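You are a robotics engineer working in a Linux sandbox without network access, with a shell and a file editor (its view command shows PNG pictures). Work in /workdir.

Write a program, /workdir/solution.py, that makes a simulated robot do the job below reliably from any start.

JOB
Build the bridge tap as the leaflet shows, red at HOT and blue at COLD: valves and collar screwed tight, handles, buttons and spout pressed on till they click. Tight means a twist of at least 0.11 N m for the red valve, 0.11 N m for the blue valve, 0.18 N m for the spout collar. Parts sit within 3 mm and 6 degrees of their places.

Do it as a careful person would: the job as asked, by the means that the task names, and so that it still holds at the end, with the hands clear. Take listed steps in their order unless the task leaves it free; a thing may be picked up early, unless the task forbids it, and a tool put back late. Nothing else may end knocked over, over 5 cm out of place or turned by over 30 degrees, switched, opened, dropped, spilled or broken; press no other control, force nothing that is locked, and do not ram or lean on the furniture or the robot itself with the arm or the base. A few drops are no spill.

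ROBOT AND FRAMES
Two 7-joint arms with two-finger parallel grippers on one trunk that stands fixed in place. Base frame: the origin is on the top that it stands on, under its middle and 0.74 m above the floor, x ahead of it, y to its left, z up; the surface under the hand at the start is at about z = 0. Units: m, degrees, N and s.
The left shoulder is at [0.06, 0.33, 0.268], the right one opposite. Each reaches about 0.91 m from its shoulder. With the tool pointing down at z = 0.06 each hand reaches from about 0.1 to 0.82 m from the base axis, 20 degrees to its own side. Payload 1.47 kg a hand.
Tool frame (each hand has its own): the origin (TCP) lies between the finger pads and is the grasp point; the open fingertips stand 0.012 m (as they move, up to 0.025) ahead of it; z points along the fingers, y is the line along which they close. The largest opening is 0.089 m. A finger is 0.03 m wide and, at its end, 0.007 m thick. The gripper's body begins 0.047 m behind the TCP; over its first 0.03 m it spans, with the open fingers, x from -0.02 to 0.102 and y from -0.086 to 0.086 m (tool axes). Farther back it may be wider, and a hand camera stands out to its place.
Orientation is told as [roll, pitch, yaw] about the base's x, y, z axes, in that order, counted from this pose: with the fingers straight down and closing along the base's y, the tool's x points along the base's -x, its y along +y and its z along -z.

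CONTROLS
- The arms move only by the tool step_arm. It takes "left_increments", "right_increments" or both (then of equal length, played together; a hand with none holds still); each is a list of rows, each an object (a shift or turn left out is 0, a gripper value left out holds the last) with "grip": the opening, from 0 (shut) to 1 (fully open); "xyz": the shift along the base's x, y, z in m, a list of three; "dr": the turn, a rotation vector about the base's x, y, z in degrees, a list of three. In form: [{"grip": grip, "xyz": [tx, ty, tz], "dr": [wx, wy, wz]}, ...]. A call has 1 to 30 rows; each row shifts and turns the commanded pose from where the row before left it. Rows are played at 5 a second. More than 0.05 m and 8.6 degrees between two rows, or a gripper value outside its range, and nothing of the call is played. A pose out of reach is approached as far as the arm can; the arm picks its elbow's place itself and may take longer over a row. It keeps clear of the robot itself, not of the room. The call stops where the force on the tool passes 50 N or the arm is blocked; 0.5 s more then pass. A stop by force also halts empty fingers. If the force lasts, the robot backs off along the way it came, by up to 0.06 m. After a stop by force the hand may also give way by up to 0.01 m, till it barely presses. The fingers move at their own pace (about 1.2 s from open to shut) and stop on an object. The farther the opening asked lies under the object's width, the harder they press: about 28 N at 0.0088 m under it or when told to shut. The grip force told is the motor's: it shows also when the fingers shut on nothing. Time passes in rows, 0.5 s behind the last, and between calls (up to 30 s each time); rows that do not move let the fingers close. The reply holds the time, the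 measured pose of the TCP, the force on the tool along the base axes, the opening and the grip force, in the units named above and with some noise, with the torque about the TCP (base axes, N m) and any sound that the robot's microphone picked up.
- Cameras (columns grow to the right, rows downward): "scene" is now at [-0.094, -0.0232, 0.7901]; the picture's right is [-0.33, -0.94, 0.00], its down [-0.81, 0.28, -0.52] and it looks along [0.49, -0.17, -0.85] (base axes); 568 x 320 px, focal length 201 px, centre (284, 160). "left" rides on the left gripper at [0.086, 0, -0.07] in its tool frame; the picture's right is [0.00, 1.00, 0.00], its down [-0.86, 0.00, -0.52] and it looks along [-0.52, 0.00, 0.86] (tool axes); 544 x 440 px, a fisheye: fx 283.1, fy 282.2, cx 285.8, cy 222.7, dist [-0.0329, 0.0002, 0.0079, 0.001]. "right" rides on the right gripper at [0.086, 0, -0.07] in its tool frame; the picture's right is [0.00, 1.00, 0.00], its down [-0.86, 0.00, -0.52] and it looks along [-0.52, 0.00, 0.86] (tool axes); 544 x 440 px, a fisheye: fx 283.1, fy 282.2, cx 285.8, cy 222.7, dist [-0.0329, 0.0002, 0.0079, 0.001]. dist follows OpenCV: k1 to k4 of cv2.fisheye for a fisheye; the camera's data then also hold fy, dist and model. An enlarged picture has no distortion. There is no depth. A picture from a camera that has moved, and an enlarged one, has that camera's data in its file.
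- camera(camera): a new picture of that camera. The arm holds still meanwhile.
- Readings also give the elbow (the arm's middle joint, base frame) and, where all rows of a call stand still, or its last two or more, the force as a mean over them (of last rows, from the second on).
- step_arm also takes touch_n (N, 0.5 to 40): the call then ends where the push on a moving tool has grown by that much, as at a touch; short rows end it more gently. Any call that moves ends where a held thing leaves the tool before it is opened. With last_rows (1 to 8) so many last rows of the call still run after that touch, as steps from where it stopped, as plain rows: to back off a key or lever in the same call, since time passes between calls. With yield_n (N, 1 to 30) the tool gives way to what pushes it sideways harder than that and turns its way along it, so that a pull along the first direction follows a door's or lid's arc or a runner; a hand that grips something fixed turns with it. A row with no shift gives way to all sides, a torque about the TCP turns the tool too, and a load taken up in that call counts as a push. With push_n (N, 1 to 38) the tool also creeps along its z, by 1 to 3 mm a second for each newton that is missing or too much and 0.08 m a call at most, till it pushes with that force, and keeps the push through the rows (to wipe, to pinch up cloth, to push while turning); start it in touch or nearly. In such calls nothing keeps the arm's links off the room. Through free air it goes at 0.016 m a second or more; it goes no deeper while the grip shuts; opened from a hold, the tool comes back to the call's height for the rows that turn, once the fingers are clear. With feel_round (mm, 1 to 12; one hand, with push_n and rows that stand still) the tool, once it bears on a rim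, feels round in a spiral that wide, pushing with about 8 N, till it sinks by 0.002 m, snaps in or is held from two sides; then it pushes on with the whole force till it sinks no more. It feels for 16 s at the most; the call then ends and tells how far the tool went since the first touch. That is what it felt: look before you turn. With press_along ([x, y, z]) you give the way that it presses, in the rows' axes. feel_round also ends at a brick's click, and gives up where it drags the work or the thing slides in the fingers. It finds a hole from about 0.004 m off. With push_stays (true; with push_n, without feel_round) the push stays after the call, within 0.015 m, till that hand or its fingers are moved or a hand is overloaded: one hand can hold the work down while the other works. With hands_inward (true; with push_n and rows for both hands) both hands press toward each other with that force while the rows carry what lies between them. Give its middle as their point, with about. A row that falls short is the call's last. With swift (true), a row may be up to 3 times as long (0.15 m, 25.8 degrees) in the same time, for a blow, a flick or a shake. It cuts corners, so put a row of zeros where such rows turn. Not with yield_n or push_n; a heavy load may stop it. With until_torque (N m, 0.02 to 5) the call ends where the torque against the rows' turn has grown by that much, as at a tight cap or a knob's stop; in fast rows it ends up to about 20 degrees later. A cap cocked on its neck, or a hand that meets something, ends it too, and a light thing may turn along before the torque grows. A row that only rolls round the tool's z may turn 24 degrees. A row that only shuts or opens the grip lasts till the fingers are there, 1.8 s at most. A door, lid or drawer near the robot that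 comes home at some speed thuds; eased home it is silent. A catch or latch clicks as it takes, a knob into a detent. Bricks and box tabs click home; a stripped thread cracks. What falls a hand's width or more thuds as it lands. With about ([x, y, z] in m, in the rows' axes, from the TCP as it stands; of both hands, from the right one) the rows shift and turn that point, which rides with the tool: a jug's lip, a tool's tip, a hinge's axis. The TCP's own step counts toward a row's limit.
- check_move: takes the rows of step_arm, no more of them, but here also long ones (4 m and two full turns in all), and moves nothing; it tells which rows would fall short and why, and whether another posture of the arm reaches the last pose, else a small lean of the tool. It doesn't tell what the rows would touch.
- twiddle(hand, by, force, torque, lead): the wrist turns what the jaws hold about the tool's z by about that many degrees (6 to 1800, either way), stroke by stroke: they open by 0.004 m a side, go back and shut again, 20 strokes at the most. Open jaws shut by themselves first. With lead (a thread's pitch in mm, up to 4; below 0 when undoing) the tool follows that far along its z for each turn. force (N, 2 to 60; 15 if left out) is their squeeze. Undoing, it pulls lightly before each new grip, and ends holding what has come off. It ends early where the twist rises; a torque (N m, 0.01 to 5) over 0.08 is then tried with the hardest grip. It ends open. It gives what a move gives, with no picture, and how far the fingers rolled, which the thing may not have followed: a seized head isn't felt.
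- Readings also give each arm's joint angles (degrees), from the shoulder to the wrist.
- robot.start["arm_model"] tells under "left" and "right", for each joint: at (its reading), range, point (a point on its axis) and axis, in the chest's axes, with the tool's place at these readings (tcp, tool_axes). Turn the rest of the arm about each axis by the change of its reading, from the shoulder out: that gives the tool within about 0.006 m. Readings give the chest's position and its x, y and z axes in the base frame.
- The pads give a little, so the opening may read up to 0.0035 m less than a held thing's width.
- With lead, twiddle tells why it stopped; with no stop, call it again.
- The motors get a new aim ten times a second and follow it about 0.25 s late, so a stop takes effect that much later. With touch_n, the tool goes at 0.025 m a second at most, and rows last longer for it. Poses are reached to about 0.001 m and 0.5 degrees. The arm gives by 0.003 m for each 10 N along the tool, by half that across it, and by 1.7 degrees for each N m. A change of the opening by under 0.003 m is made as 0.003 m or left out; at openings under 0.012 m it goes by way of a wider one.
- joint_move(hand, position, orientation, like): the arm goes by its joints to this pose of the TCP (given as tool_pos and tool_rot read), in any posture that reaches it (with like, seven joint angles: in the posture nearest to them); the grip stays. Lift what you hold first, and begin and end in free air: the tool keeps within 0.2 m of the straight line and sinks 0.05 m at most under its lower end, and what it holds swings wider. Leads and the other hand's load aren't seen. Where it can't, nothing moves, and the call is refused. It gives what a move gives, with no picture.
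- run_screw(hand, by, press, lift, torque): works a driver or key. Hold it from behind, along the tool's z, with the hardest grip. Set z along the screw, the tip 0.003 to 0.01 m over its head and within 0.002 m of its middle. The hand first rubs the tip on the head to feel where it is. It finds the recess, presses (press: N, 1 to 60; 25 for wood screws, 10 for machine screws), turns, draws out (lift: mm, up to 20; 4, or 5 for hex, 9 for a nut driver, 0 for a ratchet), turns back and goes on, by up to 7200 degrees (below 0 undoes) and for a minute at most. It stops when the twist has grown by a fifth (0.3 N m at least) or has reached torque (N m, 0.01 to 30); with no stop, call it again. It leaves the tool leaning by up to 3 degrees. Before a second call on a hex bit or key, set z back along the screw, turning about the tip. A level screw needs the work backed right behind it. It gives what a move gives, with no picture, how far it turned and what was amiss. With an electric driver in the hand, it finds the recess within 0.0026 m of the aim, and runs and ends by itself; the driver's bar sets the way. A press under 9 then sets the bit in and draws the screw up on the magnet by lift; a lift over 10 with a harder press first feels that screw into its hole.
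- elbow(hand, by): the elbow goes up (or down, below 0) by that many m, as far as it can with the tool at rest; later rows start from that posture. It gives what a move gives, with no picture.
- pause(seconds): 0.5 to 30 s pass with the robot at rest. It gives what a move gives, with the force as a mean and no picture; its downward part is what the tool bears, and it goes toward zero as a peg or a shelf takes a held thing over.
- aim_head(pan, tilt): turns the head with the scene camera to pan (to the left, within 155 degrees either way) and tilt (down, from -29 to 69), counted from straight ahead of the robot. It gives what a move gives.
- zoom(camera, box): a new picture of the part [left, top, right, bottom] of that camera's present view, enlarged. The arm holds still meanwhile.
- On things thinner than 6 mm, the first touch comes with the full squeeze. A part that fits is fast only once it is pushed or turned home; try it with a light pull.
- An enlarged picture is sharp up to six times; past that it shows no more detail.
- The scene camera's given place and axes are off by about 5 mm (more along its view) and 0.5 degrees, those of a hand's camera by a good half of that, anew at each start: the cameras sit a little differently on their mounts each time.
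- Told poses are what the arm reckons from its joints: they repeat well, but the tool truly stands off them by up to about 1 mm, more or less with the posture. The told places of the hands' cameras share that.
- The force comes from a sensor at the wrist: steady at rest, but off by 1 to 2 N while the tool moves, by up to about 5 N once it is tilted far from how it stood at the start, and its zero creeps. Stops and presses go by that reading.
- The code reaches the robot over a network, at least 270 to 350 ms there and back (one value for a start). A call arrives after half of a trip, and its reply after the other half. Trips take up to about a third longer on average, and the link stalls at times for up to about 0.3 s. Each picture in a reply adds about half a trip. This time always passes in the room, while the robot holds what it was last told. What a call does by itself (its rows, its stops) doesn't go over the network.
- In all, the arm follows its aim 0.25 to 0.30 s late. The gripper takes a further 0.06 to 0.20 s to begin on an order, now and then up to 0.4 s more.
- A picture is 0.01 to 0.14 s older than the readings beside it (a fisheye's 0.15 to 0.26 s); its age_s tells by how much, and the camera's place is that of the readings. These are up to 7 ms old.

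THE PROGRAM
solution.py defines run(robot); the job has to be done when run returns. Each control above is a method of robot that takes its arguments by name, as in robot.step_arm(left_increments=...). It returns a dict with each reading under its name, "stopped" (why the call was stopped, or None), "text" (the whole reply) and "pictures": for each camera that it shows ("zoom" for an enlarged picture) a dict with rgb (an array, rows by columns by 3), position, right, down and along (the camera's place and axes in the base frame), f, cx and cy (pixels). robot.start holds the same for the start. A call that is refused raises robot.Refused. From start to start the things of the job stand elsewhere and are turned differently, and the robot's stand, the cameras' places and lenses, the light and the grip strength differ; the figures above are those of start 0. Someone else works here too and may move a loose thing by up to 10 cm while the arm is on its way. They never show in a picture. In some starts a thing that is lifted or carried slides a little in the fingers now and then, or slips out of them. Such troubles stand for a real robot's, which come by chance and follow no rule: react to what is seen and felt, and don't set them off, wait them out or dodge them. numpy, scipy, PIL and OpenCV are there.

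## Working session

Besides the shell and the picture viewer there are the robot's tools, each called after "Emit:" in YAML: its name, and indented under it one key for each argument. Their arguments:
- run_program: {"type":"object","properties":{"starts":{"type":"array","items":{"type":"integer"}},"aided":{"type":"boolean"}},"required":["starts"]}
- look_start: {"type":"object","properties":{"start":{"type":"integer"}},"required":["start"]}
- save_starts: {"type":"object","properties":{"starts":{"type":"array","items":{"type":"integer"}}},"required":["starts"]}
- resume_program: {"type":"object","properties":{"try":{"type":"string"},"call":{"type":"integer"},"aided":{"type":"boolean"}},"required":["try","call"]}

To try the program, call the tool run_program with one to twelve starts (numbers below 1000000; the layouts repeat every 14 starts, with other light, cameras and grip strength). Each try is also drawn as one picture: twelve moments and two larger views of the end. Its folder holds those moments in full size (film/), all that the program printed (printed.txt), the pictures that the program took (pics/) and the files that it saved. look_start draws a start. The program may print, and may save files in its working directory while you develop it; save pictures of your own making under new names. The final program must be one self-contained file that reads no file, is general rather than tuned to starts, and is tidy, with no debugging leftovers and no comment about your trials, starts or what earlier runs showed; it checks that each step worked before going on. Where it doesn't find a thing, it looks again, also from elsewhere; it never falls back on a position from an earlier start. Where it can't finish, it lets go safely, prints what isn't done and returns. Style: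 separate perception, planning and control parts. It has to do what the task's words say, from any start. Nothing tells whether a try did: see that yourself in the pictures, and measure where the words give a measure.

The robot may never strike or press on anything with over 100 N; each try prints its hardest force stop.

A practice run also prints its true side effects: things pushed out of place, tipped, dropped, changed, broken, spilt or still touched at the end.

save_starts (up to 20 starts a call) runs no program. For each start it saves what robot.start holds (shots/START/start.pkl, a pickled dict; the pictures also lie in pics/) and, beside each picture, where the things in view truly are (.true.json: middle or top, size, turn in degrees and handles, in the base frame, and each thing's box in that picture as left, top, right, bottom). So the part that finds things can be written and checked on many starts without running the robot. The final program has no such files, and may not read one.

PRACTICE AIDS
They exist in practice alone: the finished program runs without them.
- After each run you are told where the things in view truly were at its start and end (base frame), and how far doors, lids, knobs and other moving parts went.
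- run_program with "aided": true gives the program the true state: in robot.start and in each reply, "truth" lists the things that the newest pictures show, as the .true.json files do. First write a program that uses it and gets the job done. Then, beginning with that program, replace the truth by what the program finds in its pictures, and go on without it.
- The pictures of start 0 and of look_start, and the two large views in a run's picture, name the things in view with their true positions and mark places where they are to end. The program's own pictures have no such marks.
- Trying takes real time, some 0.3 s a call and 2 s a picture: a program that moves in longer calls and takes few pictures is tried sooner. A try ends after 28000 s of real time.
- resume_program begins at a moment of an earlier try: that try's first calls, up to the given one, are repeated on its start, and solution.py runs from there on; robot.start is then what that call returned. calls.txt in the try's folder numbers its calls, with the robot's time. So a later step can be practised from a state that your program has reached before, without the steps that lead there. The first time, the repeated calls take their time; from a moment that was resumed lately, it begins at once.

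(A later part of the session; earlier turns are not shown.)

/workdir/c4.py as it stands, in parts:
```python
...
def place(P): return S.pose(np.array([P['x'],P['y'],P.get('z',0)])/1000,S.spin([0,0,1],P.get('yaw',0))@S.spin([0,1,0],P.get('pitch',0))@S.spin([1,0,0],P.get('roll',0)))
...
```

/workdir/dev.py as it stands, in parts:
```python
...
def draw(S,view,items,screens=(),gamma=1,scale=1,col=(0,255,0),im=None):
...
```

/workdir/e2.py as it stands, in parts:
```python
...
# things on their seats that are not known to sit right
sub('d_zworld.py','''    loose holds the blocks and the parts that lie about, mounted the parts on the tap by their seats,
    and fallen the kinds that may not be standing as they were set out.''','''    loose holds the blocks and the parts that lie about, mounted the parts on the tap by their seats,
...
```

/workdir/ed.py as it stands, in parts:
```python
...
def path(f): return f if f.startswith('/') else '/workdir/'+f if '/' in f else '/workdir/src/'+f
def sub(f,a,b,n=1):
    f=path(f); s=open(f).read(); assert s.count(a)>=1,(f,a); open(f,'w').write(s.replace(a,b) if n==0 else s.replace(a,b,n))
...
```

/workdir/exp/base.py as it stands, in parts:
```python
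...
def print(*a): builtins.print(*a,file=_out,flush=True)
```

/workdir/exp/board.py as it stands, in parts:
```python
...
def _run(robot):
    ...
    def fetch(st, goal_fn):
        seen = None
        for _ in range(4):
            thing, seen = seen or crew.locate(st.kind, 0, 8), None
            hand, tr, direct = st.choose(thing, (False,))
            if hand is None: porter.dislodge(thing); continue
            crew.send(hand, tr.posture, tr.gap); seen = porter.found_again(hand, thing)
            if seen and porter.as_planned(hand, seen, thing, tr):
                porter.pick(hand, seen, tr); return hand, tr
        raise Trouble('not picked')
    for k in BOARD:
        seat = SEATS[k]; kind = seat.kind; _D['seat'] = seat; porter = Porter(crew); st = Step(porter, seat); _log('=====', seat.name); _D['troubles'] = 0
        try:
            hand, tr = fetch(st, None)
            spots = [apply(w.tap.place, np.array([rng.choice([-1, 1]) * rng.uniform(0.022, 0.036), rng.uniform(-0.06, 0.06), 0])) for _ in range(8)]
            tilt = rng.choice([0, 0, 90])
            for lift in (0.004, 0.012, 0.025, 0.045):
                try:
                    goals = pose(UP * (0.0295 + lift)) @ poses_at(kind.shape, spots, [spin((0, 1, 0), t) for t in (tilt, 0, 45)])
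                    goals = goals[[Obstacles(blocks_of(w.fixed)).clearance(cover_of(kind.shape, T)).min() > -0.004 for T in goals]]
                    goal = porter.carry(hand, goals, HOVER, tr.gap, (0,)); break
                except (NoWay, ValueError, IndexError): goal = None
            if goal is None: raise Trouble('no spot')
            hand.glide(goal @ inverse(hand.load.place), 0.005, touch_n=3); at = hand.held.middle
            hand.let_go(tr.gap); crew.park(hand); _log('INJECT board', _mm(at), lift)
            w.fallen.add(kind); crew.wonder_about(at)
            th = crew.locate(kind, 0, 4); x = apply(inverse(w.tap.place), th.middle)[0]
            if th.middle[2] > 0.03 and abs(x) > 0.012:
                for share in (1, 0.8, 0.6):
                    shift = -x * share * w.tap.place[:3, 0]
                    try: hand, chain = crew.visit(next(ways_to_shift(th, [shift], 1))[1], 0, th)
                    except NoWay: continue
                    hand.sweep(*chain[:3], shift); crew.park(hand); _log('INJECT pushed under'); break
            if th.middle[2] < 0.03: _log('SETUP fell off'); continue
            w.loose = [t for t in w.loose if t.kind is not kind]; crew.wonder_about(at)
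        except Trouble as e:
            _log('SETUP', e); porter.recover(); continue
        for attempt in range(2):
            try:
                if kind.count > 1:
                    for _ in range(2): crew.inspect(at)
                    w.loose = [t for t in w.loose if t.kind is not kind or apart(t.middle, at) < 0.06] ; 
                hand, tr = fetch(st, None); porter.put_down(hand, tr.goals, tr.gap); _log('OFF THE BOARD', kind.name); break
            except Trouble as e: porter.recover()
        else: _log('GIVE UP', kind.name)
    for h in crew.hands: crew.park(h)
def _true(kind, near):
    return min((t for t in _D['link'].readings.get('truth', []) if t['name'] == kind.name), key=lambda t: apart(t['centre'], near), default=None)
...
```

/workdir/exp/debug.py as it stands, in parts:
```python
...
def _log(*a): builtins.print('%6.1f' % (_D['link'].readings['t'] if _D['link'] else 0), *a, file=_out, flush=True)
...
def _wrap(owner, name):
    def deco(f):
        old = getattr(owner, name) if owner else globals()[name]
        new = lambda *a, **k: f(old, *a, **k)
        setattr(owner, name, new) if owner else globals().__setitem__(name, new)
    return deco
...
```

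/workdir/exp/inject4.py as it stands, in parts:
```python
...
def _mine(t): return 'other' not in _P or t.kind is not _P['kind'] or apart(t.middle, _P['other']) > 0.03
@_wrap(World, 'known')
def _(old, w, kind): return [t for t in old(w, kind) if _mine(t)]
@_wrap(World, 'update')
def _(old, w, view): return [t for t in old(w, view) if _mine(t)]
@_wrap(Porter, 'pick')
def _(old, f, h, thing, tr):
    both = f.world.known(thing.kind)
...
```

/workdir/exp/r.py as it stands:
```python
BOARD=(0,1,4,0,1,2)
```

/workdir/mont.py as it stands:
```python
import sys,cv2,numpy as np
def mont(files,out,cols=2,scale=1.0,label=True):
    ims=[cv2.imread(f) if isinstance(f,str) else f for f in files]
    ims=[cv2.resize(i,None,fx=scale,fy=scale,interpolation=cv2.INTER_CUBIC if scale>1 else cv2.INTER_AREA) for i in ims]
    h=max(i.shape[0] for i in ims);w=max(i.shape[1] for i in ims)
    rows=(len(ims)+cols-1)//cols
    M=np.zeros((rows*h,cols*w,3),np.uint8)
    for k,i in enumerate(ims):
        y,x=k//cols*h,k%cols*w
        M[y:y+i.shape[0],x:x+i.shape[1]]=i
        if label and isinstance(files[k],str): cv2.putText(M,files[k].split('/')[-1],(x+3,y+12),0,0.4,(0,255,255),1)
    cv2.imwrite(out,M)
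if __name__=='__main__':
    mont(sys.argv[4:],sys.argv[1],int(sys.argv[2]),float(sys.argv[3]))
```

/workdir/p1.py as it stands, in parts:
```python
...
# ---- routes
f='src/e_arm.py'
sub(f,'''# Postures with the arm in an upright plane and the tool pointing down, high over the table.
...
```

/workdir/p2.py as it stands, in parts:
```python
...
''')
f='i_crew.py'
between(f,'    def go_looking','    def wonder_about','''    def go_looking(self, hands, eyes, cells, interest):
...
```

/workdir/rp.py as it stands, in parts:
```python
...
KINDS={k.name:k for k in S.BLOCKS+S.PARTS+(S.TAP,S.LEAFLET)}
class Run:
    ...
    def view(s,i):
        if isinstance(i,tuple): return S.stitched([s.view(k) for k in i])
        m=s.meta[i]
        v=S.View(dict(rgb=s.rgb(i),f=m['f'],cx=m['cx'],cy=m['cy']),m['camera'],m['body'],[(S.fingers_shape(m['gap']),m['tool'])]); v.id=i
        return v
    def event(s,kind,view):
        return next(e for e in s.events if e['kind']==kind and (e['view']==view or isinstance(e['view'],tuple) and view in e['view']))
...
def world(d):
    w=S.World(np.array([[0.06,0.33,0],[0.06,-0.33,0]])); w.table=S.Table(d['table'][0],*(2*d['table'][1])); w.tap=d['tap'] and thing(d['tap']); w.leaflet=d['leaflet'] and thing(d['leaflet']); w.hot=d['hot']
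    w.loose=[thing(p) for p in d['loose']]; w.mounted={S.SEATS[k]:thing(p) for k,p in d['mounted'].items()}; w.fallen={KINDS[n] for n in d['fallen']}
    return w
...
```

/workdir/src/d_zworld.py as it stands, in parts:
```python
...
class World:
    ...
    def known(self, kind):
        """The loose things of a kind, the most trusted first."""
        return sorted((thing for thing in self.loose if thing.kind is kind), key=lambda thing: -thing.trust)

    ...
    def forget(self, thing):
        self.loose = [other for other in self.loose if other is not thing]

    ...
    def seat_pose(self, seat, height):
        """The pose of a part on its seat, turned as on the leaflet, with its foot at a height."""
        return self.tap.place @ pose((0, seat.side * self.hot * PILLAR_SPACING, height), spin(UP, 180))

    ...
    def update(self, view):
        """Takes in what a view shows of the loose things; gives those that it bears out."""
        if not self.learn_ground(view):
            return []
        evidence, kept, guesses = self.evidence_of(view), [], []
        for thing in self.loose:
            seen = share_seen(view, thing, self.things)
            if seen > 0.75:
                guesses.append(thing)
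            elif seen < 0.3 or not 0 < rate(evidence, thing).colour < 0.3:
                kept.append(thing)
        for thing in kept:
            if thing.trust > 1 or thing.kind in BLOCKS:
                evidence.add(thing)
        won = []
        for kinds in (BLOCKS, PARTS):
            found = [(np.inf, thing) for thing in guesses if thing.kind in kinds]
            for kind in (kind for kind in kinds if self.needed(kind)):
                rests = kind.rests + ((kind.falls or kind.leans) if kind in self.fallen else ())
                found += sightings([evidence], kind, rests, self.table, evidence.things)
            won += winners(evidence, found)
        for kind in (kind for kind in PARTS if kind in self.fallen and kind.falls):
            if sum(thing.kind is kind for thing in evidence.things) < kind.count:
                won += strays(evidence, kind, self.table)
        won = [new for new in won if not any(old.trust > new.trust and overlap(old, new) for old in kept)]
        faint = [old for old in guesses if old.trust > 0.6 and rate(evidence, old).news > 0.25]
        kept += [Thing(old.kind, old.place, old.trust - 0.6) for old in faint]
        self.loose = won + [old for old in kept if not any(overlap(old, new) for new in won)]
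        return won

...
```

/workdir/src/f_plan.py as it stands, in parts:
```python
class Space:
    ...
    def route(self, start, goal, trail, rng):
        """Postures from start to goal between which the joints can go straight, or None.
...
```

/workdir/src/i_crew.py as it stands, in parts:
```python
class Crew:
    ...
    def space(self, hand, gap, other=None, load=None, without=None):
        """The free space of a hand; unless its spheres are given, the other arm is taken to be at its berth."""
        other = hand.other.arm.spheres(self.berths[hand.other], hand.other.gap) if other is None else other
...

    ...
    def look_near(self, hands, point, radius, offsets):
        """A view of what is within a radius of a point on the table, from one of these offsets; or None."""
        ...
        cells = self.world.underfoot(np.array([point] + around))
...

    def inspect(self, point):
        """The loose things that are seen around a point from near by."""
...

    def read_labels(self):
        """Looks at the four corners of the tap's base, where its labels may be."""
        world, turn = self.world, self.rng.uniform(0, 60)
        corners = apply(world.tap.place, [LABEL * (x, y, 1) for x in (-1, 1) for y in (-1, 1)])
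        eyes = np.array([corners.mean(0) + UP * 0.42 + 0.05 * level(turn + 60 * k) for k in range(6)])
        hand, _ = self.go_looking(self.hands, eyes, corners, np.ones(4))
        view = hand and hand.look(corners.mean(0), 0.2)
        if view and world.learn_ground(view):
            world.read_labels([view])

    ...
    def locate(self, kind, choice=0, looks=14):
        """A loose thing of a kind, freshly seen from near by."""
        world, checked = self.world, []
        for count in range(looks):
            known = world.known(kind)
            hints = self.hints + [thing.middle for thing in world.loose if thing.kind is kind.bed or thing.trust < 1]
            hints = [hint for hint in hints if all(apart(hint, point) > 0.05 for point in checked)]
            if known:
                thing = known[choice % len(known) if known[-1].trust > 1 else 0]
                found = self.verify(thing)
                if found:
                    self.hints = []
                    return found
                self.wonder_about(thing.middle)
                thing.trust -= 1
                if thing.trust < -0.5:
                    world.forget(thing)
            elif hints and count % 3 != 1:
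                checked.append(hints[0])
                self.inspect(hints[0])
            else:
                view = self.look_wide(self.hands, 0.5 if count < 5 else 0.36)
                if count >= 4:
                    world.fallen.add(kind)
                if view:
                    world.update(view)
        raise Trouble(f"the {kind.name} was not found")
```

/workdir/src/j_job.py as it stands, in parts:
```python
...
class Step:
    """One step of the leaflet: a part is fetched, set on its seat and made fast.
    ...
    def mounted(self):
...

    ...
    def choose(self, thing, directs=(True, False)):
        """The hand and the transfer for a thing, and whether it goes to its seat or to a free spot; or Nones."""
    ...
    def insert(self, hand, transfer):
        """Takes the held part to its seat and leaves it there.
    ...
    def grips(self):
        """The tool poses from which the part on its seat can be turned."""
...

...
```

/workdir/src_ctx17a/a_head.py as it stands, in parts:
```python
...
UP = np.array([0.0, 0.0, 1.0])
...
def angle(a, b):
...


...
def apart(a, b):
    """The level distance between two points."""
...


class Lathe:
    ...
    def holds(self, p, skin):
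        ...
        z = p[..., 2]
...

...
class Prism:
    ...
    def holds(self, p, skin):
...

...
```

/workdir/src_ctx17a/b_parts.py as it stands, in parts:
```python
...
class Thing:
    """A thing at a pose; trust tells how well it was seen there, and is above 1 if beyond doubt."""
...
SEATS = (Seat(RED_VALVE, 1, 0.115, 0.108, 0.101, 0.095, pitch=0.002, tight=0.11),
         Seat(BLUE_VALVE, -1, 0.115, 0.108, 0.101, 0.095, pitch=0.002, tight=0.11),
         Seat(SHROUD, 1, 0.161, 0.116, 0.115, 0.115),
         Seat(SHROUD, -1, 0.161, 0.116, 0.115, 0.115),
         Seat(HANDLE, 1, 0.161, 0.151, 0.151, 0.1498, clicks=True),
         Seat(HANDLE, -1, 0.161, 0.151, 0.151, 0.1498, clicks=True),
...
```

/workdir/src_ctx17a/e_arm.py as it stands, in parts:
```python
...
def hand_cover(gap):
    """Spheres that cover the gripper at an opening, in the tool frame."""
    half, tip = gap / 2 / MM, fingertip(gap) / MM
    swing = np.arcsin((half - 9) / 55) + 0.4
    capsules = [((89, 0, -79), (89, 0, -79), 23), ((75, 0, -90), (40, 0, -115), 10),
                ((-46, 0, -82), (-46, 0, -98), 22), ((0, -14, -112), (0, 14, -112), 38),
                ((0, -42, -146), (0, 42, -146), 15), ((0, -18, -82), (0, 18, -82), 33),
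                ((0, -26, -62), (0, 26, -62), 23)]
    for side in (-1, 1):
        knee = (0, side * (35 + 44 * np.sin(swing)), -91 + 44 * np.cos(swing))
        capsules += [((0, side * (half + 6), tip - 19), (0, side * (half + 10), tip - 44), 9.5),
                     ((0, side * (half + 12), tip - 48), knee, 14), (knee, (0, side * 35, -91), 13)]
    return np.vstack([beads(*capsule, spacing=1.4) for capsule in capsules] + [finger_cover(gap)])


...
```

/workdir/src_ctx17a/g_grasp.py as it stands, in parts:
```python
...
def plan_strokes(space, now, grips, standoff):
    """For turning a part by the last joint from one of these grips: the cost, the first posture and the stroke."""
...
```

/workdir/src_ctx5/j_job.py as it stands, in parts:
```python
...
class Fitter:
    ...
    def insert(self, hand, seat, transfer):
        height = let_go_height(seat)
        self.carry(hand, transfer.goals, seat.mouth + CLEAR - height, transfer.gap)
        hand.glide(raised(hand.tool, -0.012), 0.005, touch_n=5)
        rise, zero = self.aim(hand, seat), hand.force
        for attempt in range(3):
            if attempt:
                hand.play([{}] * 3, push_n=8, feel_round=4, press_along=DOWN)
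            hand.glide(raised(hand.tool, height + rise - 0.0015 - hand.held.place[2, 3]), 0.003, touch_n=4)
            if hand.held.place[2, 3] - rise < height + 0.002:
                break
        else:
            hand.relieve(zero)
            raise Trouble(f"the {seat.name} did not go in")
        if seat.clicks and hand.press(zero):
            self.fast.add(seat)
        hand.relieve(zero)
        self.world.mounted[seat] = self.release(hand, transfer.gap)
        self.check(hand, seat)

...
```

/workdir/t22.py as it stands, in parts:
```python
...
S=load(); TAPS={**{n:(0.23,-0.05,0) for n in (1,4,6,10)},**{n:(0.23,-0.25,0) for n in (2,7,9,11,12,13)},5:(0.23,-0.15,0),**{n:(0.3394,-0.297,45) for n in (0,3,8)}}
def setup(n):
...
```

```bash
cd /workdir && cat t22.py | head -60; cat > t90.py <<'E'
"""plans for every step of every layout, with and without the palm's plate"""
from t22 import *
for n in [int(a) for a in sys.argv[1:]]:
    c,f=setup(n); w=c.world; out=[]
    for seat in S.SEATS:
        th=w.known(seat.kind)[0]; st=S.Step(f,seat); h,tr,d=st.choose(th)
        s='NONE' if h is None else '%s%s%.1f'%(h.side[0],'D' if d else 'R',tr.cost)
        w.forget(th); w.mounted[seat]=S.Thing(seat.kind,w.seat_pose(seat,seat.home))
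        if seat.pitch:
            gap=seat.kind.holds[0].width+0.009
            s+='/%d'%min((S.plan_strokes(c.space(x,gap),x.joints,st.grips(),seat.kind.standoff) for x in c.hands),key=lambda p:p[0])[2]
        out.append(s)
    print(n,' '.join(out),flush=True)
E
export OMP_NUM_THREADS=1 OPENBLAS_NUM_THREADS=1; time python3 t90.py 0 1 2 3 4 5 6 7 8 9 10 11 12 13 > o1.txt 2>&1; cat o1.txt
```

```text
"""planning on the true layouts with the real Crew/Fitter"""
from ds import *; import time,types
np.set_printoptions(precision=2,suppress=True,linewidth=220)
S=load(); TAPS={**{n:(0.23,-0.05,0) for n in (1,4,6,10)},**{n:(0.23,-0.25,0) for n in (2,7,9,11,12,13)},5:(0.23,-0.15,0),**{n:(0.3394,-0.297,45) for n in (0,3,8)}}
def setup(n):
    c=S.Crew(types.SimpleNamespace(start=pickle.load(open(f'shots/{n}/start.pkl','rb')))); w=c.world
    TT=true_things(S,n); w.leaflet=[t for t in TT if t.kind is S.LEAFLET][0]; w.loose=[S.Thing(t.kind,t.place,1.5) for t in TT if t is not w.leaflet]
    x,y,a=TAPS[n]; w.tap=S.Thing(S.TAP,S.pose((x,y,0),S.spin(S.UP,a))); w.hot=1
    for h in c.hands: put(h,c.berths[h])
    return c,S.Porter(c)
def put(h,q): h.link.readings[h.side+'_joint angles']=list(q)
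EX=[0]; _ex=S.Space.shortest
def ex(s,*a): EX[0]+=1; return _ex(s,*a)
S.Space.shortest=ex
def go(c,h,q,gap,load=None):
    put(h.other,c.berths[h.other]); EX[0]=0
    way=c.space(h,gap,None,load).route(h.joints,q,c.rng); s='NOWAY' if way is None else ('R%d/'%EX[0] if EX[0]>1 else '')+'%d:'%len(way)+'%.1f'%sum(np.abs(b-a)@S.JOINT_SWEEP for a,b in zip(way,way[1:]))
    put(h,q); F=h.arm.frames([q])[0]
    return '%s %s'%(str(np.round(q).astype(int)).replace('  ',' ').replace('  ',' '),s)
if __name__=='__main__':
  ONLY=os.environ.get('ONLY','')
  for n in [int(a) for a in sys.argv[1:]]:
    c,f=setup(n); w=c.world; print('--',n,'berths',[np.round(c.berths[h]).astype(int) for h in c.hands])
    for seat in S.SEATS:
      th=w.known(seat.kind)[0]; st=S.Step(f,seat)
      for rep in range(3 if ONLY in seat.name and (ONLY!='valve' or seat.pitch) else 0):
        t0=time.time(); h,tr,direct=st.choose(th); dt=time.time()-t0
        if h is None: print('NO PLAN',seat.name); break
        a=go(c,h,tr.posture,tr.gap); w.forget(th); hgt=seat.carried
        goal,q,_=S.plan_placing(c.space(h,tr.gap),h.joints,th.kind,tr.grasp,tr.goals,seat.mouth+S.CLEAR-hgt if direct else S.HOVER)
        b=go(c,h,q,tr.hold.width,S.cover_of(th.kind.shape,S.inverse(tr.grasp)))
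        print('%-11s'%seat.kind.name[:11],th.middle[:2],h.side[0],'D' if direct else 'RELAY','%.1f'%tr.cost,'%.0f/%.0f'%(S.angle((th.place@tr.grasp)[:3,2],-S.UP),S.angle((goal@tr.grasp)[:3,2],-S.UP)),'%.0fs'%dt,a,'->',b,flush=True)
        if direct: break
        th=S.Thing(th.kind,goal); w.loose.append(th); st.setbacks.update({(x,False):3 for x in c.hands})
      w.forget(th); w.mounted[seat]=S.Thing(seat.kind,w.seat_pose(seat,seat.home))
Still running in the background as job /tmp/bash_jobs.1000/f0044074382c (pid 6182).
```

```bash
cd /workdir && cat > /tmp/e.py <<'E'
import sys; sys.path.insert(0,'/workdir')
from ed import *
sub('e_arm.py','''                ((0, -26, -62), (0, 26, -62), 23)]''','''                ((0, -26, -62), (0, 26, -62), 23), ((19, -28, -56), (19, 28, -56), 12)]''')
sub('d_zworld.py','''if kind in self.fallen and kind.falls):''','''if kind in self.fallen):''')
sub('t22.py','route(h.joints,q,c.rng)','route(h.joints,q,(),c.rng)')
E
python3 /tmp/e.py; cat o1.txt
```

```text
0 lR3.6/240 rR1.3/240 rD1.8 rD1.5 lD1.7 rD1.8 lD0.8 rD1.0 rD2.5 rD1.4/240 rD1.2
1 rD2.7/240 rR1.2/240 lD1.8 lD1.4 rD2.2 lD0.8 rD2.2 lD1.3 rD1.0 lD1.4/240 rD1.4
2 lR1.2/240 rR0.9/120 rD1.6 rD2.7 rD1.4 rD2.3 lD0.8 rD2.2 rR1.3 lD3.2/240 rD1.6
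3 lR2.0/240 rR1.8/240 lD1.4 rD1.4 lR1.6 rD1.1 lD0.8 rD1.3 rD1.1 rD1.4/240 rD1.1
4 rR1.2/240 rD2.4/240 rD3.9 lD2.7 lR2.2 rD1.4 lD1.1 lD1.1 lD1.0 lD1.5/240 rD1.0
5 lD0.9/240 rD2.5/240 rD3.5 lD1.7 rR1.3 lD1.2 lD0.9 rD2.4 rD1.3 lD1.7/240 rD1.4
6 rD2.7/240 lR2.8/240 lD1.9 lD1.4 lD3.0 lD1.1 rD0.9 lD1.2 rD1.3 lD1.4/240 lD1.6
7 lD2.6/240 lR1.2/120 rD2.0 rD4.0 rD1.4 rD2.4 lD0.9 rD2.2 rD2.3 rD3.1/240 rD1.2
8 lR1.3/240 rD1.6/240 lD1.7 rD1.4 lD1.4 rD1.1 lD0.9 rD1.9 rD1.0 rD1.3/240 rD2.3
9 lD6.1/240 lR1.0/120 rD1.9 rD2.8 rD1.4 rD2.4 lD0.8 rD2.2 rD2.5 rD2.6/240 rD1.2
10 rD2.7/240 rR1.0/240 lD1.7 lD1.4 lD1.6 lD0.9 rD1.0 lD1.2 lD1.4 lD1.9/240 rD1.5
11 lD3.1/240 lR1.1/120 lD1.6 rD2.8 rD1.5 rD2.4 lD0.9 rD3.2 rD1.9 rD3.3/240 rD1.4Traceback (most recent call last):
  File "/tmp/e.py", line 5, in <module>
    sub('t22.py','route(h.joints,q,c.rng)','route(h.joints,q,(),c.rng)')
    ~~~^^^^^^^^^^^^^^^^^^^^^^^^^^^^^^^^^^^^^^^^^^^^^^^^^^^^^^^^^^^^^^^^^
  File "/workdir/ed.py", line 4, in sub
    f=path(f); s=open(f).read(); assert s.count(a)>=1,(f,a); open(f,'w').write(s.replace(a,b) if n==0 else s.replace(a,b,n))
                 ~~~~^^^
FileNotFoundError: [Errno 2] No such file or directory: '/workdir/src/t22.py'
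```

```bash
cd /workdir && sed -i 's/route(h.joints,q,c.rng)/route(h.joints,q,(),c.rng)/' t22.py; diff -r src_ctx17a src | grep -c '^>'; grep -n "19, -28\|if kind in self.fallen)" src/*.py; export OMP_NUM_THREADS=1 OPENBLAS_NUM_THREADS=1; (python3 t90.py 0 1 2 3 4 5 6 7 8 9 10 11 12 13 > o2.txt 2>&1; diff o1.txt o2.txt; echo done)
```

```text
25
src/d_zworld.py:174:        for kind in (kind for kind in PARTS if kind in self.fallen):
src/e_arm.py:170:                ((0, -26, -62), (0, 26, -62), 23), ((19, -28, -56), (19, 28, -56), 12)]
Still running in the background as job /tmp/bash_jobs.1000/c4aaf4d318ce (pid 6252).
```

```bash
cd /workdir && diff o1.txt o2.txt; export OMP_NUM_THREADS=1 OPENBLAS_NUM_THREADS=1; cat > t91.py <<'E'
from rp import *
import time
r=Run(sys.argv[1]); kind=KINDS[sys.argv[2]]; ims=[]
for i in map(int,sys.argv[3:]):
    e=r.event('update',i); w=world(e['world']); v=r.view(e['view']); t0=time.time()
    won=w.update(v)
    print(i,[(round(S.angle(t.place[:3,2],S.UP)),(t.middle*1000).round(1),round(t.trust,2)) for t in won if t.kind is kind],'%.0fs'%(time.time()-t0))
    ims.append(draw(S,v,[t.screen for t in won],[t.screen for t in w.fixed],gamma=0.8))
cv2.imwrite(sys.argv[1]+'.png',np.hstack([cv2.resize(i,(544,544),interpolation=cv2.INTER_AREA) for i in ims]))
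E
python3 t91.py 067_start0 "blue valve" 66 67 72; python3 t91.py 067_start3 "blue valve" 27 28 33; python3 mont.py m.png 1 1 067_start0.png 067_start3.png; rm 067_start?.png
```

```text
11c11
< 10 rD2.7/240 rR1.0/240 lD1.7 lD1.4 lD1.6 lD0.9 rD1.0 lD1.2 lD1.4 lD1.9/240 rD1.5
---
> 10 rD2.8/240 rR1.0/240 lD1.7 lD1.4 lD1.6 lD0.9 rD1.0 lD1.2 lD1.4 lD1.9/240 rD1.5
14c14
< 13 lD2.8/240 rR1.2/120 rD1.7 lD2.1 rD1.5 rD2.4 lD0.8 rD2.2 rD1.9 lD2.9/240 rD1.5
---
> 13 lD2.8/240 rR1.1/120 rD1.6 lD2.2 rD1.4 rD2.3 lD0.8 lD2.1 rD1.8 rD2.9/240 rD1.4
66 [] 4s
67 [] 7s
72 [] 5s
27 [] 2s
28 [] 6s
33 [] 13s
```

View /workdir/m.png

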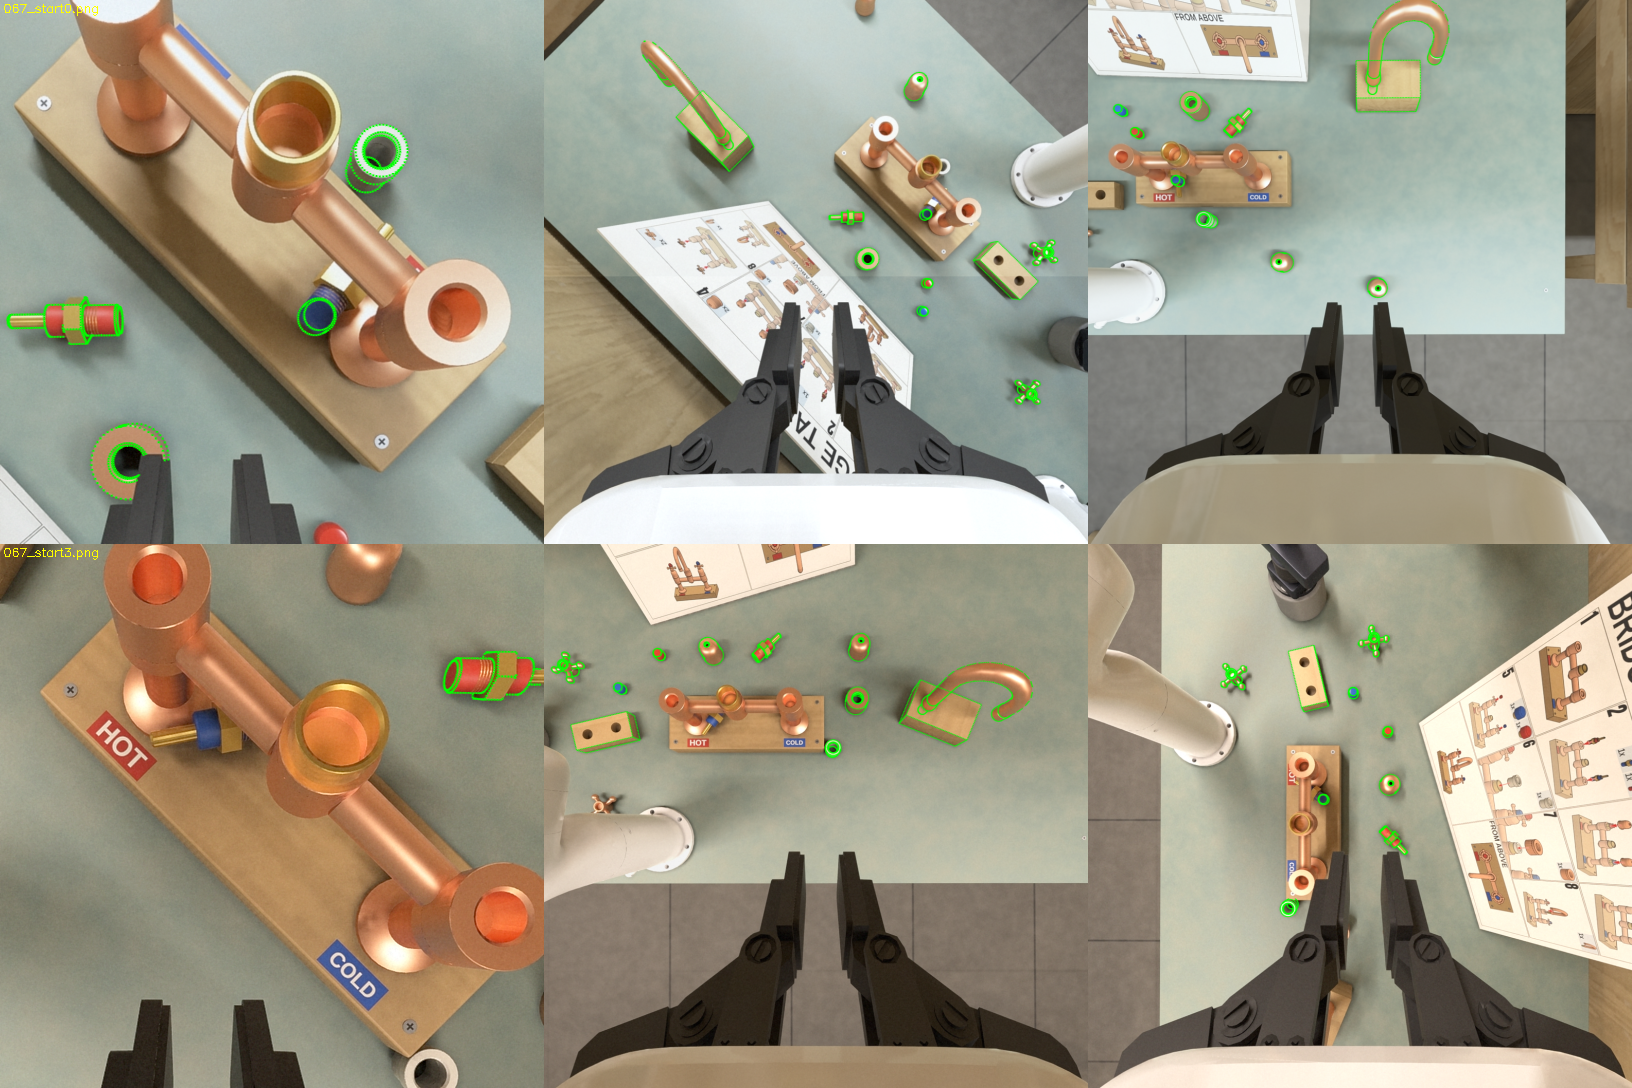

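```bash
cd /workdir && cat src/g_look.py; cat > /tmp/e.py <<'E'
import sys; sys.path.insert(0,'/workdir')
from ed import *
sub('i_crew.py','''    def read_labels(self):''','''    def look_under_bridge(self):
        """Takes in what lies on the tap's base, as it is seen at a slant from either side."""
        tap = self.world.tap.place
        for side in (-1, 1):
            offsets = np.array([tap[:3, :3] @ (side * out, along, height)
                                for out, height in ((0.2, 0.22), (0.15, 0.2)) for along in self.rng.normal(0, 0.06, 4)])
            view = self.look_near(self.hands, tap[:3, 3] + UP * 0.04, 0.13, offsets)
            if view:
                self.world.update(view)

    def read_labels(self):''')
sub('i_crew.py','''            elif hints and count % 3 != 1:''','''            elif kind in world.fallen and count % 5 == 3:
                self.look_under_bridge()
            elif hints and count % 3 != 1:''')
sub('exp/board.py','''            th = crew.locate(kind, 0, 4); x =''','''            w.loose = [t for t in w.loose if t.kind is not kind]; _D['near'] = at if kind.count > 1 else None
            th = crew.locate(kind, 0, 10); x =''')
sub('exp/board.py','''thing, seen = seen or crew.locate(st.kind, 0, 8), None''','''thing, seen = seen or crew.locate(st.kind, 0, 10), None''')
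sub('exp/board.py','''        seat = SEATS[k]; kind''','''        _D['near'] = None; seat = SEATS[k]; kind''')
sub('exp/board.py','''        for attempt in range(2):''','''        for attempt in range(3):''')
sub('exp/board.py','''                if kind.count > 1:
                    for _ in range(2): crew.inspect(at)
                    w.loose = [t for t in w.loose if t.kind is not kind or apart(t.middle, at) < 0.06] ; 
''','')
sub('exp/board.py','''def _true(''','''@_wrap(World, 'known')
def _(old, w, kind):
    return [t for t in old(w, kind) if _D.get('near') is None or kind is not _D['seat'].kind or apart(t.middle, _D['near']) < 0.12]
@_wrap(Crew, 'look_under_bridge')
def _(old, c): _log(' UNDER'); old(c)
def _true(''')
sub('exp/board.py','''for _ in range(8)]
            tilt''','''for _ in range(14)]
            tilt''')
sub('exp/board.py','''for lift in (0.004, 0.012, 0.025, 0.045):''','''for lift in (0.004, 0.012, 0.025, 0.045, 0.07):''')
E
python3 /tmp/e.py; echo "BOARD=(1,8,0,2,9,7)" > exp/r.py; ./mk.sh exp/debug.py exp/board.py exp/r.py; awk 'length>120' src/*.py
```

```text
LOOKING_GAP = 0.016
MOUNT = pose((0.086, 0, -0.07), axes_from((-0.5172, 0, 0.8559), (0, 1, 0)))


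def in_sight(camera, spheres, obstacles, cells):
    """Which points just above the table a hand's camera would see from a pose."""
    eye, local = camera[:3, 3], apply(inverse(camera), cells)
    seen = (np.abs(local[:, :2]).max(1) < 0.85 * local[:, 2]) & ~blocked(eye, cells, spheres + (0, 0, 0, 0.008))
    share = np.array([0.02, 0.04, 0.06, 0.08, 0.1, 0.15, 0.21])[:, None, None] / eye[2]
    along = np.pad(cells[seen] * (1 - share) + eye * share, ((0, 0), (0, 0), (0, 1)), constant_values=0.006)
    seen[seen] = (obstacles.clearance(along, 0.001) > 0).all(0)
    return seen


def best_lookout(space, now, screens, eyes, cells, interest):
    """The posture with the camera at one of the eyes that shows most of interest: gain, posture and cells seen."""
    best = (0.0, None, None)
    eyes = eyes[np.linalg.norm(eyes - space.arm.shoulder, axis=1) < 0.75]
    if len(eyes) == 0:
        return best
    cameras = np.array([pose(eye, axes_from(-UP, level(turn))) for eye in eyes for turn in range(0, 360, 45)])
    tools = cameras @ inverse(MOUNT)
    free = (space.hand_clearance(tools) > 0.01) & space.within_reach(tools)
    cameras, tools = cameras[free], tools[free]
    grippers = carried(space.hand[space.bulky[len(space.arm.link):]], tools)
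    gains = np.array([interest @ in_sight(camera, np.vstack([gripper, space.other]), screens, cells)
                      for camera, gripper in zip(cameras, grippers)])
    for batch in np.array_split(np.argsort(-gains), 1 + len(gains) // 24):
        if len(batch) == 0 or gains[batch[0]] * 0.85 <= best[0]:
            break
        for camera, posture, cost in zip(cameras[batch], *space.postures(tools[batch, None], now)):
            if np.isfinite(cost):
                seen = in_sight(camera, np.vstack([space.arm.spheres(posture, space.gap), space.other]), screens, cells)
                best = max(best, (interest @ seen / (1 + 0.1 * cost), posture, seen), key=lambda found: found[0])
    return best


def handiness(table, cells):
    """How likely things are to be set out at these points: most so between the robot and the table's middle."""
    return np.exp(-(np.linalg.norm(cells - table.place[:3, 3] / 2, axis=1) / 0.7) ** 2)


def plan_berth(space, now, table):
    """A posture in which an arm waits, as little as can be in the way of work on the table."""
    cells = table.cells(0.035)
    weights = handiness(table, cells) ** 4
    postures = space.arm.poised(np.arange(-165, 170, 5))[:2].reshape(-1, 7)
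    turns = np.linspace(space.arm.poised([space.arm.bearing(now)])[0], postures * np.eye(7)[0] + POISED[0], 12)
    room = np.minimum(space.clearance(turns.reshape(-1, 7)).reshape(12, -1).min(0), space.clearance(postures) - 0.015)
    spheres = place_cover(space.arm.frames(postures), space.arm.cover, space.arm.link)[:, space.arm.link >= 3]
    nearness = [np.exp(-cdist(cells[:, :2], arm[:, :2]).min(1) / 0.12) @ weights / weights.sum() for arm in spheres]
    outside = np.maximum(-0.15 - table.inside(space.arm.tool(postures)[:, :3, 3]), 0)
    return postures[(nearness + 0.2 * outside + 0.0002 * np.abs(postures[:, 0]) + (room < 0.005)).argmin()]
```

Emit:
run_program:
  starts: [0,3,5,2,1]
  aided: true

```text
start 0: the program ran to its end; ended at 2484 s after 397 calls; force stops 0; side effects: bt bush is still touched; picture: runs/070_start0/film.png
truly, at the start (base frame, m): valve shroud middle [0.413, -0.673, 0.016], turned -138.0 degrees; valve shroud middle [0.315, -0.503, 0.016], turned 49.0 degrees; nylon bush middle [0.271, -0.341, 0.013], turned -16.0 degrees; red valve middle [0.173, -0.208, 0.012], turned -105.0 degrees; cross handle middle [0.067, -0.176, 0.011], turned -37.0 degrees; red index button middle [0.294, -0.117, 0.008], turned -53.0 degrees; blue valve middle [0.138, -0.073, 0.012], turned -141.0 degrees; cross handle middle [0.125, 0.043, 0.011], turned -45.0 degrees; blue index button middle [0.303, -0.062, 0.008], turned 56.0 degrees; spout collar middle [0.413, -0.165, 0.013], turned -97.0 degrees; swan neck spout middle [0.719, -0.425, 0.092], turned 45.0 degrees; leaflet middle [0.534, -0.062, 0.133], turned -47.0 degrees; valve block middle [0.141, -0.141, 0.01], turned -45.0 degrees; spout block middle [0.703, -0.41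, 0.02], turned 45.0 degrees
truly, at the end (base frame, m): valve shroud middle [0.413, -0.673, 0.016], turned -138.0 degrees; valve shroud middle [0.315, -0.503, 0.016], turned 49.0 degrees; nylon bush middle [0.314, -0.275, 0.044], turned -54.0 degrees; red valve middle [0.173, -0.208, 0.012], turned -105.0 degrees; cross handle middle [0.067, -0.176, 0.011], turned -37.0 degrees; red index button middle [0.294, -0.117, 0.008], turned -53.0 degrees; blue valve middle [0.136, -0.325, 0.012], turned -175.0 degrees; cross handle middle [0.125, 0.043, 0.011], turned -45.0 degrees; blue index button middle [0.303, -0.062, 0.008], turned 56.0 degrees; spout collar middle [0.413, -0.165, 0.013], turned -97.0 degrees; swan neck spout middle [0.719, -0.425, 0.092], turned 45.0 degrees; valve block middle [0.141, -0.141, 0.01], turned -45.0 degrees; leaflet middle [0.534, -0.062, 0.133], turned -47.0 degrees; spout block middle [0.703, -0.41, 0.02], turned 45.0 degrees
CRASH                        ~~~~~~~~~^^^
  File "solution.py", line 2531, in park
    self.travel(hand, self.berths[hand])
    ~~~~~~~~~~~^^^^^^^^^^^^^^^^^^^^^^^^^
  File "solution.py", line 2519, in travel
    raise NoWay(f"the {hand.side} arm found no way")
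<run_path>.NoWay: the right arm found no way

start 3: the program ran to its end; ended at 1119 s after 461 calls; force stops 0; side effects: none; picture: runs/070_start3/film.png
truly, at the start (base frame, m): valve shroud middle [0.39, -0.142, 0.016], turned -138.0 degrees; valve shroud middle [0.599, -0.341, 0.016], turned 57.0 degrees; nylon bush middle [0.421, -0.445, 0.013], turned -55.0 degrees; red valve middle [0.223, -0.179, 0.012], turned 111.0 degrees; cross handle middle [0.028, -0.208, 0.011], turned 84.0 degrees; red index button middle [0.314, -0.072, 0.008], turned -61.0 degrees; blue valve middle [0.141, -0.056, 0.012], turned 37.0 degrees; cross handle middle [0.171, 0.032, 0.011], turned 55.0 degrees; blue index button middle [0.213, -0.066, 0.008], turned 149.0 degrees; spout collar middle [0.52, -0.412, 0.013], turned -120.0 degrees; swan neck spout middle [0.618, -0.562, 0.092], turned 23.0 degrees; leaflet middle [0.575, -0.031, 0.133], turned -28.0 degrees; valve block middle [0.133, -0.108, 0.01], turned -32.0 degrees
truly, at the end (base frame, m): valve shroud middle [0.387, -0.247, 0.016], turned -40.0 degrees; valve shroud middle [0.599, -0.341, 0.016], turned 57.0 degrees; nylon bush middle [0.366, -0.298, 0.043], turned 82.0 degrees; red valve middle [0.48, -0.22, 0.012], turned -49.0 degrees; cross handle middle [0.028, -0.208, 0.011], turned 84.0 degrees; red index button middle [0.314, -0.072, 0.008], turned -61.0 degrees; blue valve middle [0.124, -0.002, 0.012], turned 37.0 degrees; cross handle middle [0.171, 0.032, 0.011], turned 55.0 degrees; blue index button middle [0.312, -0.473, 0.009], turned -95.0 degrees; spout collar middle [0.429, -0.245, 0.013], turned 151.0 degrees; swan neck spout middle [0.618, -0.562, 0.092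], turned 23.0 degrees

start 5: the program ran to its end; ended at 1297 s after 547 calls; force stops 0; side effects: none; picture: runs/070_start5/film.png
truly, at the start (base frame, m): valve shroud middle [0.006, -0.539, 0.016], turned -163.0 degrees; valve shroud middle [0.056, -0.176, 0.016], turned 7.0 degrees; nylon bush middle [0.389, -0.366, 0.013], turned 46.0 degrees; red valve middle [0.212, 0.037, 0.041], turned -95.0 degrees; cross handle middle [0.095, 0.207, 0.011], turned 19.0 degrees; red index button middle [0.28, 0.078, 0.008], turned -87.0 degrees; blue valve middle [0.127, 0.092, 0.012], turned 116.0 degrees; cross handle middle [0.457, 0.145, 0.011], turned 69.0 degrees; blue index button middle [0.406, 0.072, 0.008], turned -68.0 degrees; spout collar middle [0.292, -0.344, 0.013], turned -136.0 degrees; swan neck spout middle [0.262, -0.579, 0.092], turned -21.0 degrees; spout block middle [0.27, -0.558, 0.02], turned -21.0 degrees; leaflet middle [0.548, -0.243, 0.133], turned -93.0 degrees; valve block middle [0.214, 0.065, 0.01], turned -95.0 degrees
truly, at the end (base frame, m): valve shroud middle [0.375, -0.225, 0.016], turned -12.0 degrees; valve shroud middle [0.056, -0.176, 0.016], turned 7.0 degrees; nylon bush middle [0.222, -0.139, 0.044], turned 82.0 degrees; red valve middle [0.212, 0.037, 0.041], turned -95.0 degrees; cross handle middle [0.095, 0.207, 0.011], turned 19.0 degrees; red index button middle [0.28, 0.078, 0.008], turned -87.0 degrees; blue valve middle [0.374, -0.127, 0.012], turned -87.0 degrees; cross handle middle [0.457, 0.145, 0.011], turned 69.0 degrees; blue index button middle [0.168, -0.023, 0.01], turned 82.0 degrees; spout collar middle [0.429, -0.304, 0.021], turned 178.0 degrees; swan neck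 spout middle [0.262, -0.579, 0.092], turned -21.0 degrees; spout block middle [0.27, -0.558, 0.02], turned -21.0 degrees

start 2: the program ran to its end; ended at 1235 s after 531 calls; force stops 0; side effects: none; picture: runs/070_start2/film.png
truly, at the start (base frame, m): valve shroud middle [0.189, -0.573, 0.016], turned 59.0 degrees; valve shroud middle [0.388, -0.447, 0.016], turned 158.0 degrees; nylon bush middle [0.188, -0.452, 0.013], turned 63.0 degrees; red valve middle [0.12, 0.01, 0.012], turned -49.0 degrees; cross handle middle [0.203, 0.194, 0.011], turned 30.0 degrees; red index button middle [0.396, -0.056, 0.008], turned 78.0 degrees; blue valve middle [0.18, 0.077, 0.012], turned 78.0 degrees; cross handle middle [0.382, 0.031, 0.011], turned 180.0 degrees; blue index button middle [0.28, -0.018, 0.008], turned -91.0 degrees; spout collar middle [0.307, -0.355, 0.013], turned -40.0 degrees; swan neck spout middle [0.32, -0.667, 0.092], turned 29.0 degrees; spout block middle [0.309, -0.648, 0.02], turned 29.0 degrees; valve block middle [0.202, 0.005, 0.01], turned -100.0 degrees; leaflet middle [0.57, -0.151, 0.133], turned -92.0 degrees
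truly, at the end (base frame, m):

start 1: the program ran to its end; ended at 1449 s after 566 calls; force stops 0; side effects: none; picture: runs/070_start1/film.png
truly, at the start (base frame, m): valve shroud middle [0.108, -0.185, 0.016], turned 39.0 degrees; valve shroud middle [0.371, -0.097, 0.016], turned 42.0 degrees; nylon bush middle [0.535, -0.325, 0.013], turned 41.0 degrees; red valve middle [0.113, 0.092, 0.012], turned -107.0 degrees; cross handle middle [0.226, 0.371, 0.011], turned -83.0 degrees; red index button middle [0.299, 0.042, 0.008], turned -1.0 degrees; blue valve middle [0.115, 0.192, 0.012], turned -179.0 degrees; cross handle middle [0.379, 0.111, 0.011], turned 74.0 degrees; blue index button middle [0.291, 0.095, 0.008], turned -177.0 degrees; spout collar middle [0.305, -0.199, 0.013], turned 147.0 degrees; swan neck spout middle [0.219, -0.471, 0.092], turned -35.0 degrees; leaflet middle [0.573, 0.011, 0.133], turned -81.0 degrees; spout block middle [0.231, -0.453, 0.02], turned -35.0 degrees; valve block middle [0.2, 0.2, 0.01], turned -90.0 degrees
truly, at the end (base frame, m): valve shroud middle [0.236, -0.027, 0.046], turned -18.0 degrees; valve shroud middle [0.435, -0.045, 0.016], turned 84.0 degrees; nylon bush middle [0.22, 0.002, 0.043], turned -40.0 degrees; red valve middle [0.391, -0.008, 0.012], turned 32.0 degrees; cross handle middle [0.226, 0.371, 0.011], turned -83.0 degrees; red index button middle [0.299, 0.042, 0.008], turned -1.0 degrees; blue valve middle [0.435, -0.306, 0.012], turned 180.0 degrees; cross handle middle [0.379, 0.111, 0.011], turned 74.0 degrees; blue index button middle [0.329, -0.029, 0.009], turned -157.0 degrees; spout collar middle [0.408, -0.29, 0.02], turned 102.0 degrees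; swan neck spout middle [0.219, -0.471, 0.092], turned -35.0 degrees; spout block middle [0.231, -0.453, 0.02], turned -35.0 degrees
```

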